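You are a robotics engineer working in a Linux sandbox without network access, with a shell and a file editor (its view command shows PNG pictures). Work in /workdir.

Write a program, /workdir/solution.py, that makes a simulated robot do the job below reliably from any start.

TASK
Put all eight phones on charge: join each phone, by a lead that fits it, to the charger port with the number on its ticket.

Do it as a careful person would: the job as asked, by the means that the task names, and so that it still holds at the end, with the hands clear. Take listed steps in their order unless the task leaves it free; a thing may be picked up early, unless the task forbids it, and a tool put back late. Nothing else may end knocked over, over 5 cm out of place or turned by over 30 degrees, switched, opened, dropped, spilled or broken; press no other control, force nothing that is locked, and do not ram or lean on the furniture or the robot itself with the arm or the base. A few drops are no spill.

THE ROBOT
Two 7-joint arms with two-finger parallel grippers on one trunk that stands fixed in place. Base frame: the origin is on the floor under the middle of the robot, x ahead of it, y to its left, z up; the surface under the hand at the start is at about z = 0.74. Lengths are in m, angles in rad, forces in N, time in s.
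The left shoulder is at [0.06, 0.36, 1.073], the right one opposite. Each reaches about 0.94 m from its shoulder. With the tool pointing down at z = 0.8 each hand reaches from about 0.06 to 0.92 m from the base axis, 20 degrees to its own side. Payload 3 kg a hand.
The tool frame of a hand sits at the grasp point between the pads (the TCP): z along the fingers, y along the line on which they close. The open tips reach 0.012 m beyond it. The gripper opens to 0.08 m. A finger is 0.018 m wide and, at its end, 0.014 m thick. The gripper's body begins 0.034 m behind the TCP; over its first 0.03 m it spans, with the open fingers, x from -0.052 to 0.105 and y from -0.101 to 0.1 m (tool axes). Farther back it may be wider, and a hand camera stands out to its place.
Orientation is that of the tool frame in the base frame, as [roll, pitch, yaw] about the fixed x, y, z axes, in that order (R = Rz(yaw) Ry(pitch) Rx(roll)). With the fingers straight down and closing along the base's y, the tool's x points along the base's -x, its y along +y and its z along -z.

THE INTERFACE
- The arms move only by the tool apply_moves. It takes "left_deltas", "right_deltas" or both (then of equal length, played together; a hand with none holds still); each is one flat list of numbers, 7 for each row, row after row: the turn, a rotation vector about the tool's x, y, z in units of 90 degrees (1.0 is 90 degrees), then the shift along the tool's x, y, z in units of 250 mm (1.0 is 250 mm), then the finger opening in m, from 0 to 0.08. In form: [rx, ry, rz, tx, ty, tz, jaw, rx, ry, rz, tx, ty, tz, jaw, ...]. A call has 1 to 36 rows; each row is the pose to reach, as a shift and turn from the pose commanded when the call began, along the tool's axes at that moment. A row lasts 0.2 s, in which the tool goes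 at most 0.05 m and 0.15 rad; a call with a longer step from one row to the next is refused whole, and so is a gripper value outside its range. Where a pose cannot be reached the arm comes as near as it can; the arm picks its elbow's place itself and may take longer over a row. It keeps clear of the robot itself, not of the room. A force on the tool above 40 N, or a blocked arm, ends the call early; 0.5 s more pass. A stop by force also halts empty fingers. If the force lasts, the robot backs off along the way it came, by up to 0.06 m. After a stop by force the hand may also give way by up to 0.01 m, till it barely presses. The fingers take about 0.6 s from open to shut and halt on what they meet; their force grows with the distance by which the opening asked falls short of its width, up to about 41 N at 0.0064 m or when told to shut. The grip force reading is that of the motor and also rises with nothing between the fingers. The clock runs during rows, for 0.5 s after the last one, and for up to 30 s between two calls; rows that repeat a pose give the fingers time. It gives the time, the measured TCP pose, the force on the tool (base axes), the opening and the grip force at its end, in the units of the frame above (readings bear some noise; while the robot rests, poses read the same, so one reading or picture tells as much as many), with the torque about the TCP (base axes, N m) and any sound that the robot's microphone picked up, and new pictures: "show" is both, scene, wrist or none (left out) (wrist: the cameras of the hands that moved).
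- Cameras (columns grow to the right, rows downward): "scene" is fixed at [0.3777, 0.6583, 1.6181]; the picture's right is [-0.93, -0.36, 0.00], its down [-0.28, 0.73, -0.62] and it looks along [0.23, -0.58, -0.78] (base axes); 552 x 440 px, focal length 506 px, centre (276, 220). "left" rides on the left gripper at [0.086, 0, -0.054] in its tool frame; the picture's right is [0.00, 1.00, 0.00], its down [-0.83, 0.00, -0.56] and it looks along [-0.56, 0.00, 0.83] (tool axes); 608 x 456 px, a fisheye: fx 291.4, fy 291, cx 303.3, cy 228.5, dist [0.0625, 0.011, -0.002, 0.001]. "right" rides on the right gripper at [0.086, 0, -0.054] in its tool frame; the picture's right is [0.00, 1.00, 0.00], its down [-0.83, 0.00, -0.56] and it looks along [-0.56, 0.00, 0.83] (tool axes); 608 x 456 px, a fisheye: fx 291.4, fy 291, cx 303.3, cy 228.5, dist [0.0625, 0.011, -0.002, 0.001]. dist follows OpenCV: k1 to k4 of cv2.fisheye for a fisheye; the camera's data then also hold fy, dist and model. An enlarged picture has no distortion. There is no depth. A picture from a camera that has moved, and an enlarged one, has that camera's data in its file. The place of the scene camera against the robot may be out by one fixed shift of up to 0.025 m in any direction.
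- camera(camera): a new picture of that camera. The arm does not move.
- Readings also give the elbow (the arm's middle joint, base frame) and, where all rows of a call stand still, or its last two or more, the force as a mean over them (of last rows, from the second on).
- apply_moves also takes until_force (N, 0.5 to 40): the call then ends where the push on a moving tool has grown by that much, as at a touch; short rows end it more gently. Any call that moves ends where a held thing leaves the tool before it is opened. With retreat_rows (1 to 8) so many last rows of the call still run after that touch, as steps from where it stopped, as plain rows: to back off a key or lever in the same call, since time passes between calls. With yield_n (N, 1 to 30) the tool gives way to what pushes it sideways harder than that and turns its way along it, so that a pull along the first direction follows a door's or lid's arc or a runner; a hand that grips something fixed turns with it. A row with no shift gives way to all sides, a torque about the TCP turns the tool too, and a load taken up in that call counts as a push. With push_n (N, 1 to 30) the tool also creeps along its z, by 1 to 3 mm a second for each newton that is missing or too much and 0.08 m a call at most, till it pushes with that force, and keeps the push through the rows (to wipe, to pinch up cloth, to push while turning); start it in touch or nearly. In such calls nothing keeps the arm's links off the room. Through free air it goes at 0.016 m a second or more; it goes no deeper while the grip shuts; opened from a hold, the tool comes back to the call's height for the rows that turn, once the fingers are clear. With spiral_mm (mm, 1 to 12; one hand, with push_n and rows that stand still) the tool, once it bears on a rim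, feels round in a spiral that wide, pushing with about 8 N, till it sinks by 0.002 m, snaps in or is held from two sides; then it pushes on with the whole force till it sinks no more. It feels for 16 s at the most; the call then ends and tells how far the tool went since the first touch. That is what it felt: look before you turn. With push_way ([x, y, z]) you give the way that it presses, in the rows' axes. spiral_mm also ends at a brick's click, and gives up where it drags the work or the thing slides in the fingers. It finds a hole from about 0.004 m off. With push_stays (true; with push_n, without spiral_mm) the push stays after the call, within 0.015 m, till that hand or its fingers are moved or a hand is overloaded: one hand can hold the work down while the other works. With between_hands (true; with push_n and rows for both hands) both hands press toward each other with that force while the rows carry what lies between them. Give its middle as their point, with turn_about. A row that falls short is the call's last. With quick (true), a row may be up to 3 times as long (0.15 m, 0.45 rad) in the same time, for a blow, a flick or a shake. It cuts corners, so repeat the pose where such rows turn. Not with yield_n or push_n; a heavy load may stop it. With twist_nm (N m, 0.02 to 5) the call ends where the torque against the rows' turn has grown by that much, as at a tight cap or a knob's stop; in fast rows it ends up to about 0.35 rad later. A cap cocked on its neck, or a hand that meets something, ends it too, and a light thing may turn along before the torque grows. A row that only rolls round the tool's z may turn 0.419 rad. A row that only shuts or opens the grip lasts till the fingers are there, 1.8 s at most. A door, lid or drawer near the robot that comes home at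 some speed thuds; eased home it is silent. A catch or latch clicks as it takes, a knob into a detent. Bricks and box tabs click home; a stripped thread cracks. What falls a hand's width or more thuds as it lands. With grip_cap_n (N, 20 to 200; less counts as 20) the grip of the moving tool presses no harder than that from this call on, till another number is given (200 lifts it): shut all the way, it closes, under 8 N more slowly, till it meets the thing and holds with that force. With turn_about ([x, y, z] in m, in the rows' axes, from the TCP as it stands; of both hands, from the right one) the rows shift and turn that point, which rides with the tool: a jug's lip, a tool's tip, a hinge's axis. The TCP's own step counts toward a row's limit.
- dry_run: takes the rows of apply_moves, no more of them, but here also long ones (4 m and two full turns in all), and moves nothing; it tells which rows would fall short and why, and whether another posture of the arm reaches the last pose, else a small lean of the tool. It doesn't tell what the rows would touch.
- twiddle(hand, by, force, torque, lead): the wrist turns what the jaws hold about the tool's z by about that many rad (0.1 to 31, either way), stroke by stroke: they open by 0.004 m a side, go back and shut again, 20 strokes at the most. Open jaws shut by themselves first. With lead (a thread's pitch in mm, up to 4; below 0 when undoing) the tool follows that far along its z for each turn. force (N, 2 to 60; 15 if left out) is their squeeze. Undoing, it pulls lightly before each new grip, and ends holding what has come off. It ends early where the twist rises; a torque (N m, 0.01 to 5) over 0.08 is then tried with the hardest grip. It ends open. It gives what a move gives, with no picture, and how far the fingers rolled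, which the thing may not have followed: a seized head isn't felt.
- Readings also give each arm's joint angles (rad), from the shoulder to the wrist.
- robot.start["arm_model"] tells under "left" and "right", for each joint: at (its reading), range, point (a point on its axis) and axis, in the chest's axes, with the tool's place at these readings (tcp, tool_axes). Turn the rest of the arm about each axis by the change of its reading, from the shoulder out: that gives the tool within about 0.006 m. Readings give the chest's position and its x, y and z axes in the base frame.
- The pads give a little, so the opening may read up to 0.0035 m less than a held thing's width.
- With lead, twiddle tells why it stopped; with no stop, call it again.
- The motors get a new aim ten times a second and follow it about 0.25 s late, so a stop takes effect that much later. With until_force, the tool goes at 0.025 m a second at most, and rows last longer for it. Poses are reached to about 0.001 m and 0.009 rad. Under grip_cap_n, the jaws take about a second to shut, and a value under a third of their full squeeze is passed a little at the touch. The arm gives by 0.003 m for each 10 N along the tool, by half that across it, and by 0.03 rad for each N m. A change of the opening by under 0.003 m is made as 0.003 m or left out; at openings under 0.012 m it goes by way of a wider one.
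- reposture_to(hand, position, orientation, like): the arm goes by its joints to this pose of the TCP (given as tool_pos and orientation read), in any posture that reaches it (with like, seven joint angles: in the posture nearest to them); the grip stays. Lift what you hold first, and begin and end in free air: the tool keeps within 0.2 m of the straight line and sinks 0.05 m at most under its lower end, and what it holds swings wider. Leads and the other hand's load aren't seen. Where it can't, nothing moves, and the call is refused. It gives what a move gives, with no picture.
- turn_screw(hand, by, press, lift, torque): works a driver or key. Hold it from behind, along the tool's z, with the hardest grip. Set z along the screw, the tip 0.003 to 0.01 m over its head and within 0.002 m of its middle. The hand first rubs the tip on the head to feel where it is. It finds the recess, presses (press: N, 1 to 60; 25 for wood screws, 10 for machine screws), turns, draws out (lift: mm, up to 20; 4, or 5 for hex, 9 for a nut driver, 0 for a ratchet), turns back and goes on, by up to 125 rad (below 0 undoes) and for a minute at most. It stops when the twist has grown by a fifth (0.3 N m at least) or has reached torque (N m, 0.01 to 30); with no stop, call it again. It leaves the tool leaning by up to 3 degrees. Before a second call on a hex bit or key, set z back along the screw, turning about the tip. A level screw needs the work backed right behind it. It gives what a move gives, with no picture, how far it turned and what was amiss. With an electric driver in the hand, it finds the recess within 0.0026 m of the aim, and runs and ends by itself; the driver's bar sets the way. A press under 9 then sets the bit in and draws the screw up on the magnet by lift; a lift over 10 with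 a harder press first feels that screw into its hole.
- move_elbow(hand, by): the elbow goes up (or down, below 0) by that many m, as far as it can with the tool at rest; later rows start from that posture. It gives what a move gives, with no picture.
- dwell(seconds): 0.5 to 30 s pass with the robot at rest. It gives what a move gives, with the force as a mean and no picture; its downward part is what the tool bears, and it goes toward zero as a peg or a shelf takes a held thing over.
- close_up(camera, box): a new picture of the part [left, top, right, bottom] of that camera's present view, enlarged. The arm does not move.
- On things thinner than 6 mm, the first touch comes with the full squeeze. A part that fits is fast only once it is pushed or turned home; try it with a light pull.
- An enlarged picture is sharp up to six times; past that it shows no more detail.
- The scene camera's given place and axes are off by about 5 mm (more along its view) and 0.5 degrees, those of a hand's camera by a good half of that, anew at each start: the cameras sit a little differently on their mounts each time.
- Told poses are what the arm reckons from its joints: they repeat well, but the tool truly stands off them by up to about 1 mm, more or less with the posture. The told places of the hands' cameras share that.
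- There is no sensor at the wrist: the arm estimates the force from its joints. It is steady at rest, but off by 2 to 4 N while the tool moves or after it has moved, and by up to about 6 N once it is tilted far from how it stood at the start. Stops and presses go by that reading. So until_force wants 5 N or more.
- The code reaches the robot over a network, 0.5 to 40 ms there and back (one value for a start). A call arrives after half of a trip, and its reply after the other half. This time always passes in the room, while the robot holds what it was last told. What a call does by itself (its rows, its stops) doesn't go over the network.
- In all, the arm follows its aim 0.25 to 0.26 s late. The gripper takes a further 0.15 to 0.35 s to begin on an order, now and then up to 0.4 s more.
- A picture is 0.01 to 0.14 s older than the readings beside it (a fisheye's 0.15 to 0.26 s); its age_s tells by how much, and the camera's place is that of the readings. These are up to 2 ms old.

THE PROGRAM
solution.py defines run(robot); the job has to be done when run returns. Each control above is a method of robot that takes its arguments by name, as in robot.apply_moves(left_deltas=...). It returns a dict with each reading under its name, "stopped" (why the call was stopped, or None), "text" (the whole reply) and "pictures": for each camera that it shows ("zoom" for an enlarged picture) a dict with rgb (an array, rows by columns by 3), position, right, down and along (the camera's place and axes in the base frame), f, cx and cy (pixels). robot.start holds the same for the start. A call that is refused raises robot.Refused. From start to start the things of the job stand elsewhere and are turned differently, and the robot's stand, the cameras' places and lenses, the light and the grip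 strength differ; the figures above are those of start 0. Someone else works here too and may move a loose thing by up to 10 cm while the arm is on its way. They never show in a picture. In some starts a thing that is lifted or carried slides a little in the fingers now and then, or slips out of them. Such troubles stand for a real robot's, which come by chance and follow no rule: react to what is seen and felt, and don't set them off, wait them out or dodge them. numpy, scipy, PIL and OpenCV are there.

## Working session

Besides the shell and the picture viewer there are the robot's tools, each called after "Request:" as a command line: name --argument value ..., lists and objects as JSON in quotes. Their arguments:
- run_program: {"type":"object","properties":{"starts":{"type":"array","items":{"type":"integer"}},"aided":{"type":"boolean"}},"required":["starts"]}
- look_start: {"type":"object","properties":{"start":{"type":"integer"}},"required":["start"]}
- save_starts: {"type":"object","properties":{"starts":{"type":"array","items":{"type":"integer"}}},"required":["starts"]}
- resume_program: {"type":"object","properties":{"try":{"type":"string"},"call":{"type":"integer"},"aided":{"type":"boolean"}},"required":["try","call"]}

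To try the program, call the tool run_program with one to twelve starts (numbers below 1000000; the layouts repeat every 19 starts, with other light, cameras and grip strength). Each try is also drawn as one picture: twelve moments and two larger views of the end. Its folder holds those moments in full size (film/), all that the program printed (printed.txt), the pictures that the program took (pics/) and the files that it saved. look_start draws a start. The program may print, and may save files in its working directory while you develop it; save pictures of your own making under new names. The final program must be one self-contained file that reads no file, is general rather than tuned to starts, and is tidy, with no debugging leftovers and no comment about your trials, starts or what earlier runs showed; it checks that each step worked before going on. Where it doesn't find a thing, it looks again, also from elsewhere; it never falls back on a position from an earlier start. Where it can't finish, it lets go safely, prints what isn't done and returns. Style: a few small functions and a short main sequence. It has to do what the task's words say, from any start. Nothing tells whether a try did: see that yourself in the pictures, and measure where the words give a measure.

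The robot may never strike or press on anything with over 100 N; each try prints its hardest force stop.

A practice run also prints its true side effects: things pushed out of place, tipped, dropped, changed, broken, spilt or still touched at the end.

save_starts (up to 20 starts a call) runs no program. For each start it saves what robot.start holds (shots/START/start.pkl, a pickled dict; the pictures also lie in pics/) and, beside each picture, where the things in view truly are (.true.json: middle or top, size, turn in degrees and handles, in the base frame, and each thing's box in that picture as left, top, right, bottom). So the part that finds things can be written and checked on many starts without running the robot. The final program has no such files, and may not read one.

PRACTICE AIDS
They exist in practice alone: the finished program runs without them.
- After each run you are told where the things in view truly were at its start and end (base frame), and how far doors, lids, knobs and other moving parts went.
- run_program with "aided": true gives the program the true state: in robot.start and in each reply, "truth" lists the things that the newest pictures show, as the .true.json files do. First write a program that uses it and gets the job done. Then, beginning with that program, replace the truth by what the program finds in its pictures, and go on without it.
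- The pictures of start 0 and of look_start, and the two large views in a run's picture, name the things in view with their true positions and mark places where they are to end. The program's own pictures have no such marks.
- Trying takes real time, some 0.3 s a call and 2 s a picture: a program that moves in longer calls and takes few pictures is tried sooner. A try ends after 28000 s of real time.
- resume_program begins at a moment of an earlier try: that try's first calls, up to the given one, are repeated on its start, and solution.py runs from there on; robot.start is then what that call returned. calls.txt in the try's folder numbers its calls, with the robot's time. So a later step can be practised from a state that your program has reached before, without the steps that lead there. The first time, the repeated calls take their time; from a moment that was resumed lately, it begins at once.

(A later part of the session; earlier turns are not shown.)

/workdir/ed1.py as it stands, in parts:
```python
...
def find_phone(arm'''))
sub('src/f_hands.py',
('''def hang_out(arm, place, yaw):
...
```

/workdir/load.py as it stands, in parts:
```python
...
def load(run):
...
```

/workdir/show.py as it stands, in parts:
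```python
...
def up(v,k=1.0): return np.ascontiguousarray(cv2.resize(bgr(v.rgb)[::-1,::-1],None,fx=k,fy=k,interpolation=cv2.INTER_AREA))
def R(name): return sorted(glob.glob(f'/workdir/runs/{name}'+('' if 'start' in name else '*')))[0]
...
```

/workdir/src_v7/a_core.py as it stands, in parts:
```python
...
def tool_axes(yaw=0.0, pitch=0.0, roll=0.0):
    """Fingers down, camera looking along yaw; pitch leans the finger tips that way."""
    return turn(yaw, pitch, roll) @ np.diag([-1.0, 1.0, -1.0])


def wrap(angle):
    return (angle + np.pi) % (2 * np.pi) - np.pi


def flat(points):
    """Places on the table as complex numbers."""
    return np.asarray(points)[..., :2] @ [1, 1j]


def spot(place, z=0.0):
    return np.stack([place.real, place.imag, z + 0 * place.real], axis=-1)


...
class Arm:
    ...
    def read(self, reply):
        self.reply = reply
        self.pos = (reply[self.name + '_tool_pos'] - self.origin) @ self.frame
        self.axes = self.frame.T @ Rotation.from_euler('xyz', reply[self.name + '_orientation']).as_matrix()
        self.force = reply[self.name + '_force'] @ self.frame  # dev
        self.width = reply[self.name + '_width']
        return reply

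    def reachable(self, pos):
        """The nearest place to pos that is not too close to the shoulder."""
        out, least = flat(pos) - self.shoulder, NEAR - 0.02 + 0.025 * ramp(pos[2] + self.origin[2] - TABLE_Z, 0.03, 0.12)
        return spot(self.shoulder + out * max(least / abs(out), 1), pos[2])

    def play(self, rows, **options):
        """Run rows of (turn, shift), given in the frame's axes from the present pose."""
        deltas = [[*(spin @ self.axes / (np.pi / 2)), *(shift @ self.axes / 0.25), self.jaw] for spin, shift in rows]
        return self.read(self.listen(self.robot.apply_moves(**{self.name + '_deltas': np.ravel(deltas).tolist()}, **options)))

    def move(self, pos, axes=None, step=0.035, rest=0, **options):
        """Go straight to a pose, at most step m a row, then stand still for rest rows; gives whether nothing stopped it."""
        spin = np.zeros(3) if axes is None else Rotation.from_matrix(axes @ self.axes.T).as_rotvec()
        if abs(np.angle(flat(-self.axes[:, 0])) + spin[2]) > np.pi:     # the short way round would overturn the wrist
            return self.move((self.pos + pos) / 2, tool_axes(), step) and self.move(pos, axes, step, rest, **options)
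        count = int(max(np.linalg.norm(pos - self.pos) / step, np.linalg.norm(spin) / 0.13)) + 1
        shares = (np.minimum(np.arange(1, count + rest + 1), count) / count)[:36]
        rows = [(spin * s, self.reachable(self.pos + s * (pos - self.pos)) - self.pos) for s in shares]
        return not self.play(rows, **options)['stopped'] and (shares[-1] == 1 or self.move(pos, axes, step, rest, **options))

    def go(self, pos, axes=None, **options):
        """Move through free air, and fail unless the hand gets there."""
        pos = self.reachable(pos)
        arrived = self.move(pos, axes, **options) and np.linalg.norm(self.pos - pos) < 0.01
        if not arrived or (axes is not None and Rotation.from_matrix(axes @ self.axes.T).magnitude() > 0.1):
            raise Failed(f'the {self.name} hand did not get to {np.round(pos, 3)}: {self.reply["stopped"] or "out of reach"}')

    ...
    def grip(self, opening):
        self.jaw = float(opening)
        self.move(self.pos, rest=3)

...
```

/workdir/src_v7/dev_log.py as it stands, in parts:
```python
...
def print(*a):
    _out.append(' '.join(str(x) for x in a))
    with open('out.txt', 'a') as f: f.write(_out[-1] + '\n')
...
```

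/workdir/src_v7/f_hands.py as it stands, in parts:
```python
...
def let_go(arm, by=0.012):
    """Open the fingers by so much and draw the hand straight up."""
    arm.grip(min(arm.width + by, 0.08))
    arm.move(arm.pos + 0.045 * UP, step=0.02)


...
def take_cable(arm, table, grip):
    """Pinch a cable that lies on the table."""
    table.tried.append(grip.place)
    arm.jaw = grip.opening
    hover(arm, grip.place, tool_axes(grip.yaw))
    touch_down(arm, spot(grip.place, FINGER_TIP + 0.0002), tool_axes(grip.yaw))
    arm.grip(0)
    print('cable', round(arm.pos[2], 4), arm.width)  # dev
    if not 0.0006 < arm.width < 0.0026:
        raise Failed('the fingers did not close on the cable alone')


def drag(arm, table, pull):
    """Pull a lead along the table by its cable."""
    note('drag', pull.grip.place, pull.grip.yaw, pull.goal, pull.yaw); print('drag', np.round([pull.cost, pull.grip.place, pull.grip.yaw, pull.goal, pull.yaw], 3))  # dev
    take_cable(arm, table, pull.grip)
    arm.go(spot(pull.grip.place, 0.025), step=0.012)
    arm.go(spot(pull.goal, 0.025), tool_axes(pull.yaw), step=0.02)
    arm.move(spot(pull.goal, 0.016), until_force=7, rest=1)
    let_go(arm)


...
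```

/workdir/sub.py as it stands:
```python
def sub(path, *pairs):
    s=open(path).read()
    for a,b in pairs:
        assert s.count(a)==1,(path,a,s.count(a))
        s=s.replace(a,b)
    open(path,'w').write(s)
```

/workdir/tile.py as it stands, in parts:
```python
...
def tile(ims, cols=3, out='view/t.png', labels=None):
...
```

```bash
cd /workdir && cat src/g_job.py src/dev_log.py src/dev_main.py dseat.py
```

```text
# ---------------------------------------------------------------- the job

STEPS = 30      # the most looks and moves spent on one side at a time


class Phone:
    """A phone, and for the two ends of its lead: their kinds of plug, their ports and whether they sit in them."""

    def __init__(self, number, socket, port):
        self.number, self.kinds = int(number), KINDS[:2] if socket == 'C' else KINDS[2:]
        self.ports, self.seated = (CHARGER_PORTS[number - 1], port), [False, False]


def unfinished(phones):
    return [phone for phone in phones if not all(phone.seated)]


def find_phone(arm, slot, number, thickness):
    """Look at a phone's end, from further views if need be, for the kind and place of the port halfway up it."""
    for offset in ([-0.05, 0, 0.06], [-0.07, 0.02, 0.06], [-0.04, -0.02, 0.09]):
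        arm.go(slot + offset, tool_axes(), rest=2)
        view = arm.look(slot + 0.006 * UP, 0.03)
        finds = {name: find_port(view, slot + height * UP, name) for name, height in PORT_HEIGHTS.items()}
        name = max(finds, key=lambda name: finds[name][1] - 80 * abs(2 * PORT_HEIGHTS[name] - thickness))
        note('phone', view, slot); print('phone', number, name, finds[name][0], [round(float(f[1]), 2) for f in finds.values()], round(thickness, 4))  # dev
        if finds[name][1] > PLAIN:
            return Phone(number, name, finds[name][0])
    return Phone(number, name, slot + PORT_HEIGHTS[name] * UP)


def find_phones(arm, tickets):
    """The phones on this arm's side: the upper row first, as finished leads come to lie over it."""
    slots = [4, 5, 0, 1] if arm.side > 0 else [7, 6, 3, 2]
    arm.go(SLOTS[slots[0]] + [-0.05, 0, 0.15], tool_axes())
    phones = [find_phone(arm, SLOTS[slot], *tickets[slot]) for slot in slots]
    park(arm)
    return phones


def check_ports(arm, helper, phones):
    """Look at the ports that ought to hold a plug: strike off those that stand empty, and plug in anew what sits askew."""
    askew, arm.jaw = [], 0.08
    arm.rise(0.18)
    arm.go(np.array([-0.02, arm.side * 0.08, 0.2]), tool_axes(0, 0.2), rest=2)
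    for phone, end in product(phones, (0, 1)):
        kind, port = phone.kinds[end], phone.ports[end]
        if phone.seated[end]:
            view = arm.look(port - [BODY, 0, 0], 0.032)
            seen, score = find_port(view, port, kind.name)  # dev
            note('check', view, port, kind.name, True); print('check', phone.number, end, round(score, 2), seen - port)  # dev
            if find_port(view, port, kind.name)[1] > PLAIN:
                print('STRUCK OFF', phone.number, end)  # dev
                phone.seated[end] = False
            elif sits_askew(view, kind, port):
                print('ASKEW', phone.number, end)  # dev
                askew.append((phone, end))
    for phone, end in askew:
        hold = unplug(arm, phone, end)
        plug_in(arm, helper, regrip(arm, helper, hold, hold.lean), phone, end)


def survey(arm, phones, former, tried):
    """Look at the table and make out the leads on it."""
    scene, anchors = look_down(arm), []
    for phone, end in product(phones, (0, 1)):
        if phone.seated[end] and not all(phone.seated):
            anchors.append(Plug(phone.kinds[end], *scene.low + scene.cells(phone.ports[end] - [BODY, 0, 0]) * scene.step, 0))
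            anchors[-1].phone, anchors[-1].score = phone, 20
    table = Table(arm, scene, anchors, [phone.kinds[0].shade for phone in unfinished(phones)], former, tried)
    note('over', arm.side, arm.views, table.plugs, table.leads, anchors, former)  # dev
    print('leads', round(arm.reply['time']), [(''.join('-' if not p else p.kind.name[0] + '!' * int(abs(p.roll) > 1) + '*' * bool(p.phone) for p in l.plugs), round(next(c for o in scene.offers for c, _, m in o if m.path is l.path) + 8 * sum(p.score for p in l.plugs if p))) for l in table.leads], len(table.plugs))  # dev
    return table


def too_early(phone, waiting):
    """How much better it is to leave this phone for later: most of all if its lead would run across an open upper port."""
    return 0.5 * waiting.index(phone) + 2.5 * any(other is not phone and other.ports[1][0] > 0.05
                                                  and abs(other.ports[1][1] - phone.ports[0][1]) < 0.012 for other in waiting)


def choose(table, phones):
    """The lead to work on and the phone it is for: a begun lead first, then one that lies on top and is easy to grip."""
    waiting, choices = [phone for phone in phones if not any(phone.seated)], []
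    for lead in table.leads:
        begun = [plug.phone for plug in lead.plugs if plug and plug.phone]
        if begun:
            return lead, begun[0]
        cost = 3 * lead.burden + sum(1.5 * table.tries(flat(plug.pos)) if plug else 5 for plug in lead.plugs) + table.awkward(lead)
        choices += [(cost + too_early(phone, waiting), lead, phone) for phone in waiting if phone.kinds[0].shade == lead.shade]
        print('choices', round(float(lead.burden), 1), round(float(table.awkward(lead)), 1), round(float(cost), 1))  # dev
    if not choices:
        raise Failed('no lead for the remaining phones is in sight')
    return min(choices, key=lambda choice: choice[0])[1:]


def connect_charger(arm, helper, table, lead, phone, hold):
    """Lift the lead that is held by its charger end clear of the others, let it down on top of them and plug that end in."""
    hang_out(arm, table.free_place(lead, 1.5 * arm.side, phone.ports[0]) + 0.02 + 0.02j * arm.side, -arm.side, lead.burden)
    plug_in(arm, helper, hold, phone, 0)


def connect(arm, helper, table, lead, phone, yaw):
    """Pick up the end of a lead that is to go in next and plug it in; if it can only be gripped askew, lay it straight."""
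    end = int(phone.seated[0])
    plug = inspect(arm, lead.plugs[end], yaw)
    yaw = grip_yaw(arm, flat(plug.pos), plug.heading)
    if yaw is None:
        raise Failed('the hand has no room at the plug')
    skew, hold = abs(wrap(yaw - plug.heading)), take_plug(arm, plug, yaw, lean_for(arm, phone.ports[end]))
    if skew > 0.5:
        yaw = wrap(arm.side * end + np.pi * (skew > np.pi / 2))
        put_down(arm, table.free_place(lead, yaw, phone.ports[0] if end else None), yaw, hold.lean * (skew < np.pi / 2))
    elif end:
        lift_off(arm)
        plug_in(arm, helper, hold, phone, end)
    else:
        connect_charger(arm, helper, table, lead, phone, hold)


def take_anywhere(arm, table, lead):
    """Get hold of a loose lead by its cable or else by its phone end; gives how long it will hang from the hand."""
    grips, plug = table.cable_grips(lead, int(lead.plugs[0] is None)), lead.plugs[1]
    grip = min(grips, key=lambda grip: grip.cost, default=None)
    yaw = grip_yaw(arm, flat(plug.pos), plug.heading) if plug and not table.crowded(plug) else None
    if yaw is not None and (not grip or grip.cost > 6 + 8 * table.tries(flat(plug.pos))):
        table.tried.append(flat(plug.pos))
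        take_plug(arm, inspect(arm, plug, yaw), yaw, 0)
        return LEAD_LENGTH
    if not grip:
        raise Failed('a lead offers no place to grip it')
    take_cable(arm, table, grip)
    return max(grip.length, LEAD_LENGTH - grip.length)


def start_over(arm, helper, table, lead, phone):
    """Lift a lead, out of its port or off the table, till it hangs free, and lay it out anew."""
    print('fetch back', phone.seated)  # dev
    if phone.seated[0]:
        return connect_charger(arm, helper, table, lead, phone, unplug(arm, phone, 0))
    length, lane = LEAD_LENGTH, 1j * table.free_place(lead, 0).imag
    if phone.seated[1]:
        unplug(arm, phone, 1)
    else:
        length = take_anywhere(arm, table, lead)
    hang_out(arm, 0.2 + lane, 0, lead.burden)
    arm.go(spot(0.2 + lane, length + 0.03), step=0.02)
    put_down(arm, -0.02 + lane, 0)


def take_back(arm, table, lead, phone):
    """Unplug a begun lead that another one has caught on, and lay it down: the other comes free when lifted by its own end."""
    print('take back')  # dev
    place = table.free_place(lead, 0.5 * arm.side)
    unplug(arm, phone, 0)
    arm.rise(0.2)
    put_down(arm, place, 0.5 * arm.side)
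    table.tried += [place + 0.006] * 4


def advance(arm, helper, table, lead, phone):
    """Plug in a lead's next end, or else lay it out so that this can be done; each try at one place takes another way."""
    end = int(phone.seated[0])
    if end and lead.burden > 0.4:
        return take_back(arm, table, lead, phone)
    plug = None if phone.seated[1] else lead.plugs[end]
    place = flat((plug or lead.plugs[1 - end]).pos)
    tries = table.tries(place)
    table.tried.append(place)
    yaw = grip_yaw(arm, place, plug.heading) if plug and on_table(plug.pos, 0.006) else None
    pull = table.plan_pull(lead, end) if plug and (yaw is None or tries or table.crowded(plug)) else None
    ways = (['grip'] * (yaw is not None) + ['pull'] * bool(pull))[::-1 if pull and table.crowded(plug) else 1]
    ways = (ways + ways)[:3 - end] + ['start over']
    way = ways[tries % len(ways)]
    print('way', way[:5], ways, tries, plug and plug.pos, plug and round(plug.heading, 2))  # dev
    if way == 'grip':
        connect(arm, helper, table, lead, phone, yaw)
    elif way == 'pull':
        drag(arm, table, pull)
    else:
        start_over(arm, helper, table, lead, phone)


def charge_side(arm, helper, phones):
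    """Connect these phones, looking at the table anew before each step and at the ports when a plug pops or all are in."""
    leads, tried = [], []
    for _ in range(STEPS):
        try:
            if arm.heard('pop') or not unfinished(phones):
                check_ports(arm, helper, phones)
                if not unfinished(phones):
                    break
            if _ > DEV_STEPS: break  # dev
            table = survey(arm, phones, leads, tried)
            leads, seated = table.leads, np.sum([phone.seated for phone in phones])
            advance(arm, helper, table, *choose(table, phones))
            if np.sum([phone.seated for phone in phones]) > seated:
                tried.clear()
        except Failed as failure:
            print(f'{failure}; looking again')
            give_up(arm)
    rackview(arm)  # dev
    park(arm)


def run(robot):
    sounds = []
    left, right = Arm(robot, 'left', sounds), Arm(robot, 'right', sounds)
    locate_rack([left, right])
    tickets = calibrate([left, right])
    save_state([left, right], [number for number, _ in tickets])  # dev
    sides = [(left, right, find_phones(left, tickets)), (right, left, find_phones(right, tickets))]
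    for side in sides + sides[:1]:
        if side is sides[0] and DEV_ONCE and any(p.seated[0] for p in sides[1][2]) and unfinished(side[2]): break  # dev
        charge_side(*side)
    undone = [phone.number for *_, phones in sides for phone in unfinished(phones)]
    print(f'Not on charge: tickets {undone}' if undone else 'All eight phones are on charge.')

# ================= development only
import pickle, json, time, copy
np.set_printoptions(precision=4, suppress=True, linewidth=170)
LOG = []; _snd = []
DEV_STEPS = 17; DEV_ONCE = True
_zooms = [0]
_vinit = View.__init__
def _vi(self, picture, arm):
    _vinit(self, picture, arm); self.index = _zooms[0]; _zooms[0] += 1
View.__init__ = _vi
View.__getstate__ = lambda self: {k: v for k, v in self.__dict__.items() if k != 'rgb'}
def note(tag, *data):
    LOG.append((tag,) + tuple(copy.deepcopy(d) if isinstance(d, (list, Plug, View)) else d for d in data))
    with open('out.txt', 'a') as f: f.write('#%d ' % (len(LOG) - 1) if tag in ('over', 'port') else '')
def dump():
    class P(pickle.Pickler):
        def persistent_id(self, o):
            if isinstance(o, View): return ('view', {k: v for k, v in o.__dict__.items() if k != 'rgb'})
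            if isinstance(o, Kind): return ('kind', KINDS.index(o))
            if isinstance(o, Lead): return ('lead', tuple(o))
            if isinstance(o, Phone): return ('phone', o.number)
            if type(o).__module__ == View.__module__ and hasattr(o, '__dict__') and not isinstance(o, type):
                return ('obj', type(o).__name__, {k: v for k, v in o.__dict__.items() if k not in ('robot', 'lens', 'reply')})
    with open('log.pkl', 'wb') as f: P(f).dump(LOG)
Kind.__deepcopy__ = lambda self, memo: self
_out = []
def print(*a):
    _out.append(' '.join(str(x) for x in a))
    with open('out.txt', 'a') as f: f.write(_out[-1] + '\n')
def save_state(arms, extra=None):
    pickle.dump(([(a.origin, a.frame, a.mount_error, a.mount_pos, a.mount_axes, {k: v for k, v in a.lens.items()}) for a in arms], extra), open('state.pkl', 'wb'))
def load_state(robot, run):
    st, extra = pickle.load(open('/workdir/runs/%s/state.pkl' % run, 'rb')); arms = []
    for name, (o, f, e, mp, ma, lens) in zip(('left', 'right'), st):
        a = Arm.__new__(Arm); a.robot, a.name, a.side = robot, name, 1 if name == 'left' else -1
        a.reply, a.lens, a.mount_error, a.mount_pos, a.mount_axes = robot.start, lens, e, mp, ma
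        a.sounds = _snd; a.posture = [0.056, -0.356, -0.014, 2.199, -0.005, 1.299, 0.044]; a.use_frame(o, f); a.jaw = round(a.width, 3); arms.append(a)
    return arms, extra
def rackview(arm):
    arm.jaw = 0.08; arm.rise(0.22)
    arm.move(np.array([0.12, arm.side * 0.1, 0.36]), tool_axes(0, -0.25), rest=2)
    note('rackview', arm.look([[x, arm.side * y, z] for x, z in ((-0.14, 0), (0.23, 0.14)) for y in (-0.06, 0.25)]))
_play = Arm.play
def _p(self, rows, **o):
    r = _play(self, rows, **o); _calls[0] += 1
    hs = [l for l in r['text'].splitlines() if l.startswith('heard') and 'snap' not in l]
    if hs or (r['stopped'] and not o): print('  !!', round(r['time'], 1), self.name, self.pos, r['stopped'], hs)
    return r
_calls = [0]
Arm.play = _p
_run = run
def run(robot):
    try: _run(robot)
    finally: dump()
from show import *
from scipy import ndimage
def seat_score(view, kind, port, show=None):
    scale = np.linalg.norm(port - view.pos) / view.f / 0.00025
    logs = np.log(cv2.resize(np.float32(view.rgb), None, fx=scale, fy=scale, interpolation=cv2.INTER_AREA) + 8)
    dx, dy = (ndimage.gaussian_filter(logs, (1.2, 1.2, 0), order) for order in ((0, 1, 0), (1, 0, 0)))
    best=(0,)
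    for x, y, z in S.product(S.span(0.003,0.001), S.span(0.0015,0.0005), S.span(0.0005,0.0005)):
        body = S.Plug(kind, port[0] + x - S.BODY, port[1] + y, 0, z=port[2]+z).parts()[2][1]
        hull = cv2.convexHull(np.float32((view.project(body) + 0.5) * scale - 0.5))[:, 0] @ [1, 1j]
        hull = np.r_[hull, hull[0]]
        reach = np.r_[0, np.cumsum(abs(np.diff(hull)))]
        pts = np.interp(np.linspace(0, reach[-1], 81), reach, hull)
        along = np.diff(pts) / abs(np.diff(pts)); pts = (pts[1:] + pts[:-1]) / 2
        r, c = np.clip(np.int32(pts.imag+.5), 0, logs.shape[0]-1), np.clip(np.int32(pts.real+.5), 0, logs.shape[1]-1)
        g = (dx[r, c] + 1j * dy[r, c]) / along[:, None]
        s = np.mean(S.ramp(np.linalg.norm(g.imag,axis=1) - 3 * np.linalg.norm(g.real,axis=1), 0, 0.03))
        best = max(best, (s, x, y, z))
    return best
if __name__=='__main__':
  rows=[]
  for a in sys.argv[1:]:
    for r in sorted(glob.glob('/workdir/runs/'+a+'*')):
      if not os.path.exists(r+'/log.pkl'): continue
      for n,e in enumerate(load(r)):
        if e[0]!='check': continue
        view,port,name=e[1:4]
        kind=[k for k in S.KINDS if k.name==name][0]
        if name=='A' and int(round((0.112-port[1])/0.032))+1 in (2,6): kind=S.KINDS[2]
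        rows.append((seat_score(view,kind,port),S.KINDS.index(kind),r[-11:-8]+'/'+r[-2:]+':%d'%n,view))
  rows.sort(key=lambda r:r[0])
  for k in range(4): print(S.KINDS[k][:2],np.percentile([r[0][0] for r in rows if r[1]==k],[0,5,10,25,50,90]).round(2))
  tile([cv2.resize(up(r[3]),(200,180)) for r in rows[:60]],10,labels=['%s %.2f'%(r[2],r[0][0]) for r in rows[:60]])
```

```bash
cd /workdir && cat rv.py src/x_exp30.py src/x_setup.py && ls runs | tail -40 | tr '\n' ' ' && nproc
```

```text
from show import *
ims=[];lab=[]
for r in sorted(glob.glob(f'/workdir/runs/{sys.argv[1]}*')):
    if len(sys.argv)>2 and r.split('start')[1] not in sys.argv[2:]: continue
    if not os.path.exists(r+'/log.pkl'): continue
    vs=[(n,e) for n,e in enumerate(load(r)) if e[0]=='rackview']
    for n,e in vs[1:] if len(vs)>2 else vs: ims.append(up(e[1],0.8)); lab.append(f"{r.split('start')[1]}:{n}")
tile(ims,4,labels=lab)

def run(robot):
    arms, numbers = load_state(robot, '053_start41'); arm = arms[0]; arm.jaw = 0
    def shot(tag): print(tag, round(arm.reply['time'], 2), arm.pos, arm.force.round(1), arm.width, arm.sounds)
    try:
        for rep in range(2):
            shot('start')
            arm.move(arm.pos + [min(arm.force[0] + 5, 0) / 2600, 0, 0]); shot('ease')
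            for i in range(18):
                arm.move(arm.pos - [0.0002, 0, 0]); shot('back %d' % (i + 1))
            arm.move(arm.pos + [0.016, 0, 0], until_force=20, step=0.001); print(arm.reply['stopped'])
    finally: dump()

def setup(robot, run, side, done):
    arms, numbers = load_state(robot, run); arm = arms[side < 0]
    slots = [4, 5, 0, 1] if arm.side > 0 else [7, 6, 3, 2]
    phones = [Phone(numbers[s], 'round' if numbers[s] in (2, 6) else 'C', SLOTS[s] + UP * (0.0077 if numbers[s] in (2, 6) else 0.0053)) for s in slots]
    for ph in phones:
        for e in range(done.get(ph.number, 0)): ph.seated[e] = True
    return arms, arm, phones
030_start34 031_start2 032_start32 033_start32 034_start32 035_start32 036_start32 037_start32 038_start32 039_start32 040_start32 041_start32 042_start30 043_start32 044_start35 044_start36 044_start37 044_start38 044_start39 044_start40 045_start40 046_start40 047_start40 048_start40 049_start40 050_start40 051_start39 052_start32 053_start41 053_start42 053_start43 053_start44 053_start51 053_start58 054_start43 055_start41 056_start41 057_start41 058_start41 059_start41 2
```

```bash
cd /workdir && ls runs/053_start51 | head -20; cat lg.py; cat show.py | head -60; head -c 1500 runs/053_start51/printed.txt
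```

```text
calls.txt
film
film.png
log.pkl
out.txt
pics
printed.txt
solution.py
state.pkl
import sys,re,glob
# compact log: one line per step
for r in sys.argv[1:]:
  for d in sorted(glob.glob(f'/workdir/runs/{r}'+('' if 'start' in r else '_*'))):
    print('#####',d.split('/')[-1]); line=''
    for l in open(d+'/out.txt'):
        l=l.strip(); m=re.match(r'(#\d+) leads (\d+) (\[.*\]) (\d+)',l)
        if m:
            print(line); line=f"{m[1]} t{m[2]} "+','.join(re.findall(r"'([^']*)'",m[3]))
        elif l.startswith(('phone','choices','down','check','seated')): 
            if l.startswith('down') and 'True' in l: line+=' dn'+re.findall(r'-?[\d.]+',l)[2]
        elif l.startswith('way'):
            m=re.search(r'\] \d+ \[ ?(\S+) +(\S+) .*\] (\S+)',l); line+=' '+l.split()[1].upper()+(f'({float(m[1]):.2f},{float(m[2]):.2f},{m[3]})' if m else '')
        elif l.startswith('close'):
            m=re.search(r'hd (\S+) yaw (\S+) roll (\S+) pitch (\S+) low (\S+) score (\S+)',l); sk=float(m[2])-float(m[1])
            line+=f' {l.split()[1][0]}'+(f' sk{sk:.1f}' if abs(sk)>.06 else '')+(f' r{m[3]}' if abs(float(m[3]))>.06 else '')+(f' p{m[4]}' if abs(float(m[4]))>.06 else '')+(f' low{m[5]}' if abs(float(m[5]))>1.3 else '')+(f' s{m[6]}' if float(m[6])<.6 else '')
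        elif l.startswith('width'): line+=' w'+l.split()[1]
        elif ' port ' in l and l.startswith('#'): line+=' '+l.split()[0]+(' L'+l.split('lift ')[1].split()[0] if 'lift' in l else '')+(' y'+l.split('aside ')[1].split()[0]+('' if float(l.split('score ')[1].split()[0])>.3 else '?') if 'aside' in l else '')
        elif l.startswith('hang'): line+=' h'+l[6:-2]
        elif l.startswith('push'):
            dd=re.findall(r'\[([^\]]*)\]',l)[0].split()[0]
            if l.split()[1]=='9': line+=' s'+dd
            elif 'snap' not in l: line+=' NO'+l.split()[1]+':'+dd
        elif l=='shake': line+=' SHAKE'
        elif l.startswith('touch'): line+=' SWEEP'
        elif l.startswith('swept'): pass
        elif l.startswith('drag'):
            v=[complex(a.replace(' ','')) for a in re.findall(r'-?[\d.]+ *[+-][\d.]+ *j',l)]; line+=f' c{v[0].real:.0f} {v[1].real:.2f},{v[1].imag:.2f}>{v[3].real:.2f},{v[3].imag:.2f}'
        elif l.startswith('cable'): line+=' cw'+str(round(float(l.split()[2])*1e3,1))
        elif l.startswith('== in'): line+=' IN'+''.join(l.split()[2:4])
        elif l.startswith('helper width'): line+=' hw'+l.split()[2]
        elif l.startswith('helper'): line+=' H'+('!'+l[7:l.index(']')+1] if 'True' in l else '')
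        elif l.startswith('turned'): pass
        elif l.startswith('regripped'): line+=' rw'+l.split()[1]
        elif l.startswith('put'): line+=' put'
        else: line+=' | '+l.replace('; looking again','').replace('the fingers did not close on','no grip on')[:110]
    print(line)
from dplugs import *
import sys
S.note=lambda *a:None
def omap(e,step=0.0005):
    ys=np.sort(e[1]*np.array([0.1 if len(e)<7 else -0.03,0.57])); return S.Map(e[2],[-0.21,ys[0]],[0.3,ys[1]])
def up(v,k=1.0): return np.ascontiguousarray(cv2.resize(bgr(v.rgb)[::-1,::-1],None,fx=k,fy=k,interpolation=cv2.INTER_AREA))
def R(name): return sorted(glob.glob(f'/workdir/runs/{name}'+('' if 'start' in name else '*')))[0]
if __name__=='__main__':
    L=load(R(sys.argv[1])); tags=sys.argv[2].split(','); ims=[]; lab=[]
    k=float(sys.argv[4]) if len(sys.argv)>4 else 0.7
    lo,hi=(map(int,sys.argv[5].split(':')) if len(sys.argv)>5 else (0,9999))
    for n,e in enumerate(L):
        if e[0] not in tags or not lo<=n<hi: continue
        if e[0]=='over':
            d=next((x for x in L[n+1:n+3] if x[0] in ('drag','over')),None); d=d if d and d[0]=='drag' else None
            ims.append(draw(omap(e),e[3],[getattr(l,'path',l) for l in e[4]]+([S.spot(np.array([d[1],d[3]]))] if d else []),scale=0.6*k,marks=[S.spot(d[1])] if d else []))
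        else: ims.append(up(e[1],k))
        lab.append(n)
    tile(ims,int(sys.argv[3]),labels=lab)
```

```bash
cd /workdir && cat > rv2.py <<'EOF'
from show import *
ims=[];lab=[]
for a in sys.argv[1:]:
    r=R(a)
    vs=[(n,e) for n,e in enumerate(load(r)) if e[0]=='rackview']
    for n,e in vs[:2]: ims.append(up(e[1],0.75)); lab.append(f"{a[-2:]}:{n}")
tile(ims,4,labels=lab)
EOF
python rv2.py 053_start51 053_start43 044_start35 044_start37 044_start40 053_start42 2>&1 | tail -3
```

```text
(no output)
```

View /workdir/view/t.png

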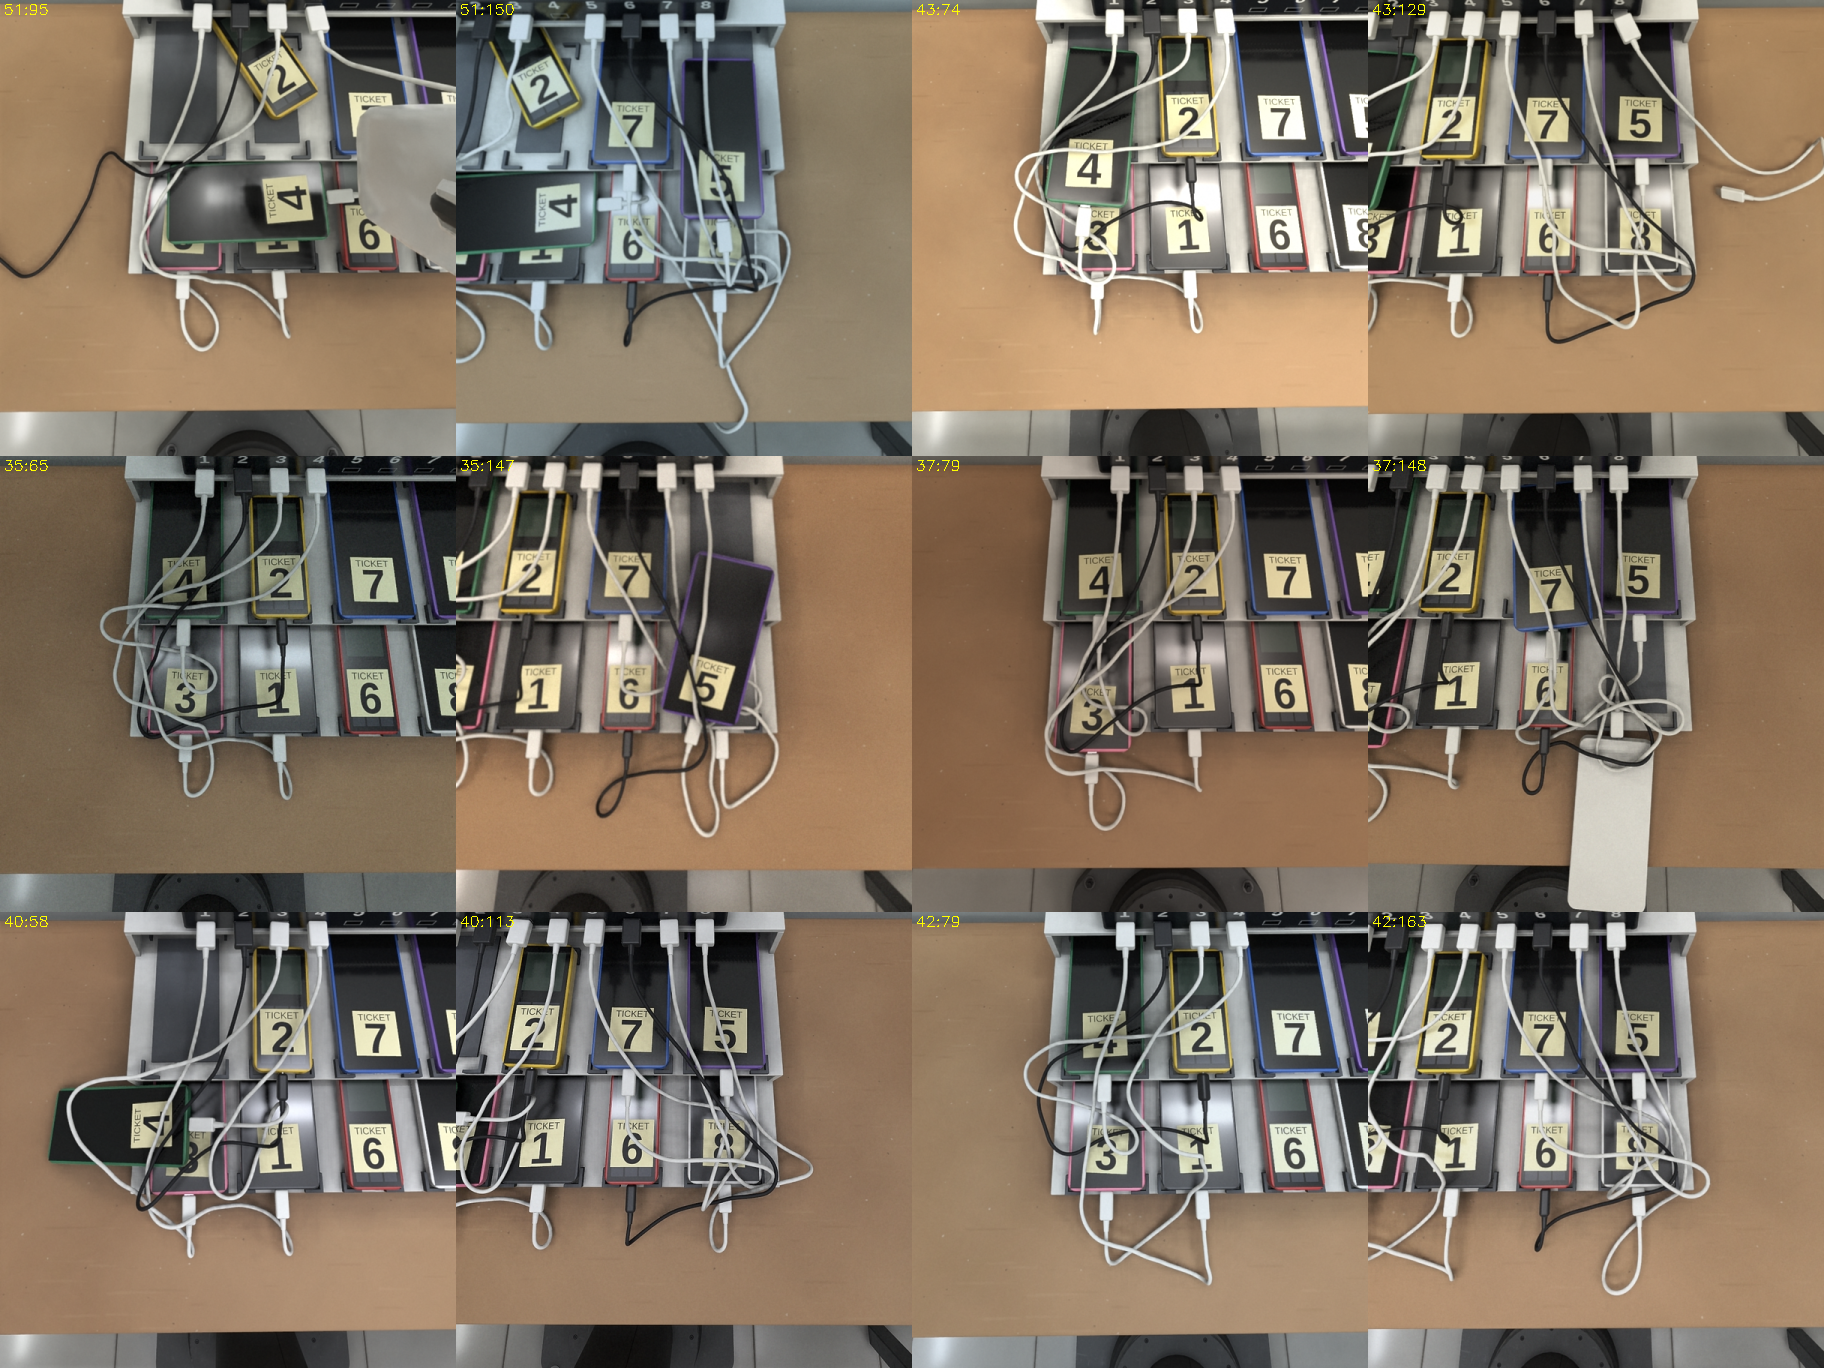

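```bash
cd /workdir && cat > e1.py <<'EOF'
from sub import sub
sub('src/a_core.py',
('''        self.force = reply[self.name + '_force'] @ self.frame  # dev
        self.width = reply[self.name + '_width']
''','''        self.force, self.width = reply[self.name + '_force'] @ self.frame, reply[self.name + '_width']
'''),
('''    def move(self, pos, axes=None, step=0.035, rest=0, **options):
        """Go straight to a pose, at most step m a row, then stand still for rest rows; gives whether nothing stopped it."""
        spin = np.zeros(3) if axes is None else Rotation.from_matrix(axes @ self.axes.T).as_rotvec()
        if abs(np.angle(flat(-self.axes[:, 0])) + spin[2]) > np.pi:     # the short way round would overturn the wrist
            return self.move((self.pos + pos) / 2, tool_axes(), step) and self.move(pos, axes, step, rest, **options)
        count = int(max(np.linalg.norm(pos - self.pos) / step, np.linalg.norm(spin) / 0.13)) + 1
        shares = (np.minimum(np.arange(1, count + rest + 1), count) / count)[:36]
        rows = [(spin * s, self.reachable(self.pos + s * (pos - self.pos)) - self.pos) for s in shares]
        return not self.play(rows, **options)['stopped'] and (shares[-1] == 1 or self.move(pos, axes, step, rest, **options))
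''','''    def spin_to(self, axes):
        return np.zeros(3) if axes is None else Rotation.from_matrix(axes @ self.axes.T).as_rotvec()

    def straight(self, pos, axes, step, rest=0, **options):
        """Go straight to a pose, at most step m a row, then stand still for rest rows; gives whether nothing stopped it."""
        for _ in range(4):
            spin = self.spin_to(axes)
            count = int(max(np.linalg.norm(pos - self.pos) / step, np.linalg.norm(spin) / 0.13)) + 1
            shares = (np.minimum(np.arange(1, count + rest + 1), count) / count)[:36]
            rows = [(spin * s, self.reachable(self.pos + s * (pos - self.pos)) - self.pos) for s in shares]
            if self.play(rows, **options)['stopped'] or shares[-1] == 1:
                break
        return not self.reply['stopped']

    def move(self, pos, axes=None, step=0.035, **options):
        """Go to a pose, by way of the wrist's middle if the short way round would overturn it."""
        middle = -0.4 * self.side
        direct = abs(wrap(np.angle(flat(-self.axes[:, 0])) - middle) + self.spin_to(axes)[2]) <= np.pi
        return (direct or self.straight((self.pos + pos) / 2, tool_axes(middle), step)) and self.straight(pos, axes, step, **options)
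'''),
('''        if not arrived or (axes is not None and Rotation.from_matrix(axes @ self.axes.T).magnitude() > 0.1):
''','''        if not arrived or np.linalg.norm(self.spin_to(axes)) > 0.1:
'''))
sub('src/g_job.py',
('''        yaw = wrap(arm.side * end + np.pi * (skew > np.pi / 2))
''','''        yaw = arm.side * (1 - np.pi if skew > np.pi / 2 else end)
'''))
sub('src/f_hands.py',
('''    if not 0.0006 < arm.width < 0.0026:
''','''    if not 0.0006 < arm.width < 0.003:
'''),
('''    arm.go(spot(pull.grip.place, 0.025), step=0.012)
    arm.go(spot(pull.goal, 0.025), tool_axes(pull.yaw), step=0.02)
    arm.move(spot(pull.goal, 0.016), until_force=7, rest=1)
    let_go(arm)
''','''    arm.move(spot(pull.grip.place, 0.025), step=0.012)
    arm.move(spot(pull.goal, 0.025), tool_axes(pull.yaw), step=0.005, until_force=8)
    print('dragged', arm.reply['stopped'] is not None, round(abs(flat(arm.pos) - pull.goal), 3))  # dev
    arm.move(spot(flat(arm.pos), 0.016), until_force=7, rest=1)
    let_go(arm)
'''))
EOF
python e1.py; python callof.py 053_start43 48; python callof.py 053_start43 49;  python callof.py 053_start41 35; python callof.py 053_start41 36; python lg.py 053_start43 | cut -c1-200 | head -12; cat dv.py | head -20; python dv.py 0.7 4 053_start41:34,35 053_start43:47,48
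```

```text
48 over ['327', '484.0'] 
49 pair ['333', '490.7'] 
35 over ['226', '346.2'] 
##### 053_start43

#8 t78 AC,AC,AC,Ar GRIP(0.10,0.37,-0.37) A w14.9 h0.14+0.4 #11 L-1.2 y-0.0 s2.7 IN40
#13 t126 AC,AC,A*C,Ar GRIP(0.11,0.39,1.59) C w10.9 #15 L1.0 y-0.0 s0.6 IN41
#17 t168 AC,AC,Ar PULL(0.26,0.45,-0.09) c1 0.22,0.45>0.16,0.34 cw1.7
#19 t193 AC,AC,Ar GRIP(0.22,0.35,0.18) A s0.51 w14.9 h0.12+0.4 #22 L0.0 y0.1 s2.1 IN20
#24 t237 AC,AC,A*r GRIP(0.10,0.39,1.99) r sk-0.1 r-0.20 s0.40 w8.6 #26 L1.2 y-0.1 s1.3 IN21
#28 t278 AC,AC PULL(0.25,0.28,0.36) c2 0.15,0.32>0.12,0.40 cw1.0
#30 t299 AC,AC PULL(0.20,0.32,-0.04) c1 0.15,0.34>0.14,0.38 cw1.7
#32 t323 AC,AC GRIP(0.18,0.33,-0.25) A w14.9 h0.12+0.4 #35 L0.2 y-0.3 s3.1 IN30
#37 t367 AC,A*C GRIP(0.10,0.41,2.5) C sk-3.1 w10.9 put
#39 t400 AC,A*C GRIP(0.09,0.40,2.16) C sk-0.3 w10.9 #41 L0.8 y-0.2 s-2. IN31
from show import *
# dv.py run:idx,idx ... -> tiles
ims=[];lab=[]
k=float(sys.argv[1]); cols=int(sys.argv[2])
for a in sys.argv[3:]:
    r,ix=a.split(':'); L=load(R(r))
    for n in map(int,ix.split(',')):
        e=L[n]
        if e[0]=='over':
            d=next((x for x in L[n+1:n+3] if x[0] in ('drag','over')),None); d=d if d and d[0]=='drag' else None
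            ims.append(draw(omap(e),e[3],[getattr(l,'path',l) for l in e[4]]+([S.spot(np.array([d[1],d[3]]))] if d else []),scale=0.6*k,marks=[S.spot(d[1])] if d else []))
        else: ims.append(up(e[1],k))
        lab.append(f'{r[-2:]}:{n}')
tile(ims,cols,labels=lab)Traceback (most recent call last):
  File "/workdir/callof.py", line 6, in <module>
    print(n,e[0],calls[v.index][:2], e[3:] if e[0]=='port' else '')
                       ^^^^^^^
AttributeError: 'numpy.complex128' object has no attribute 'index'
```

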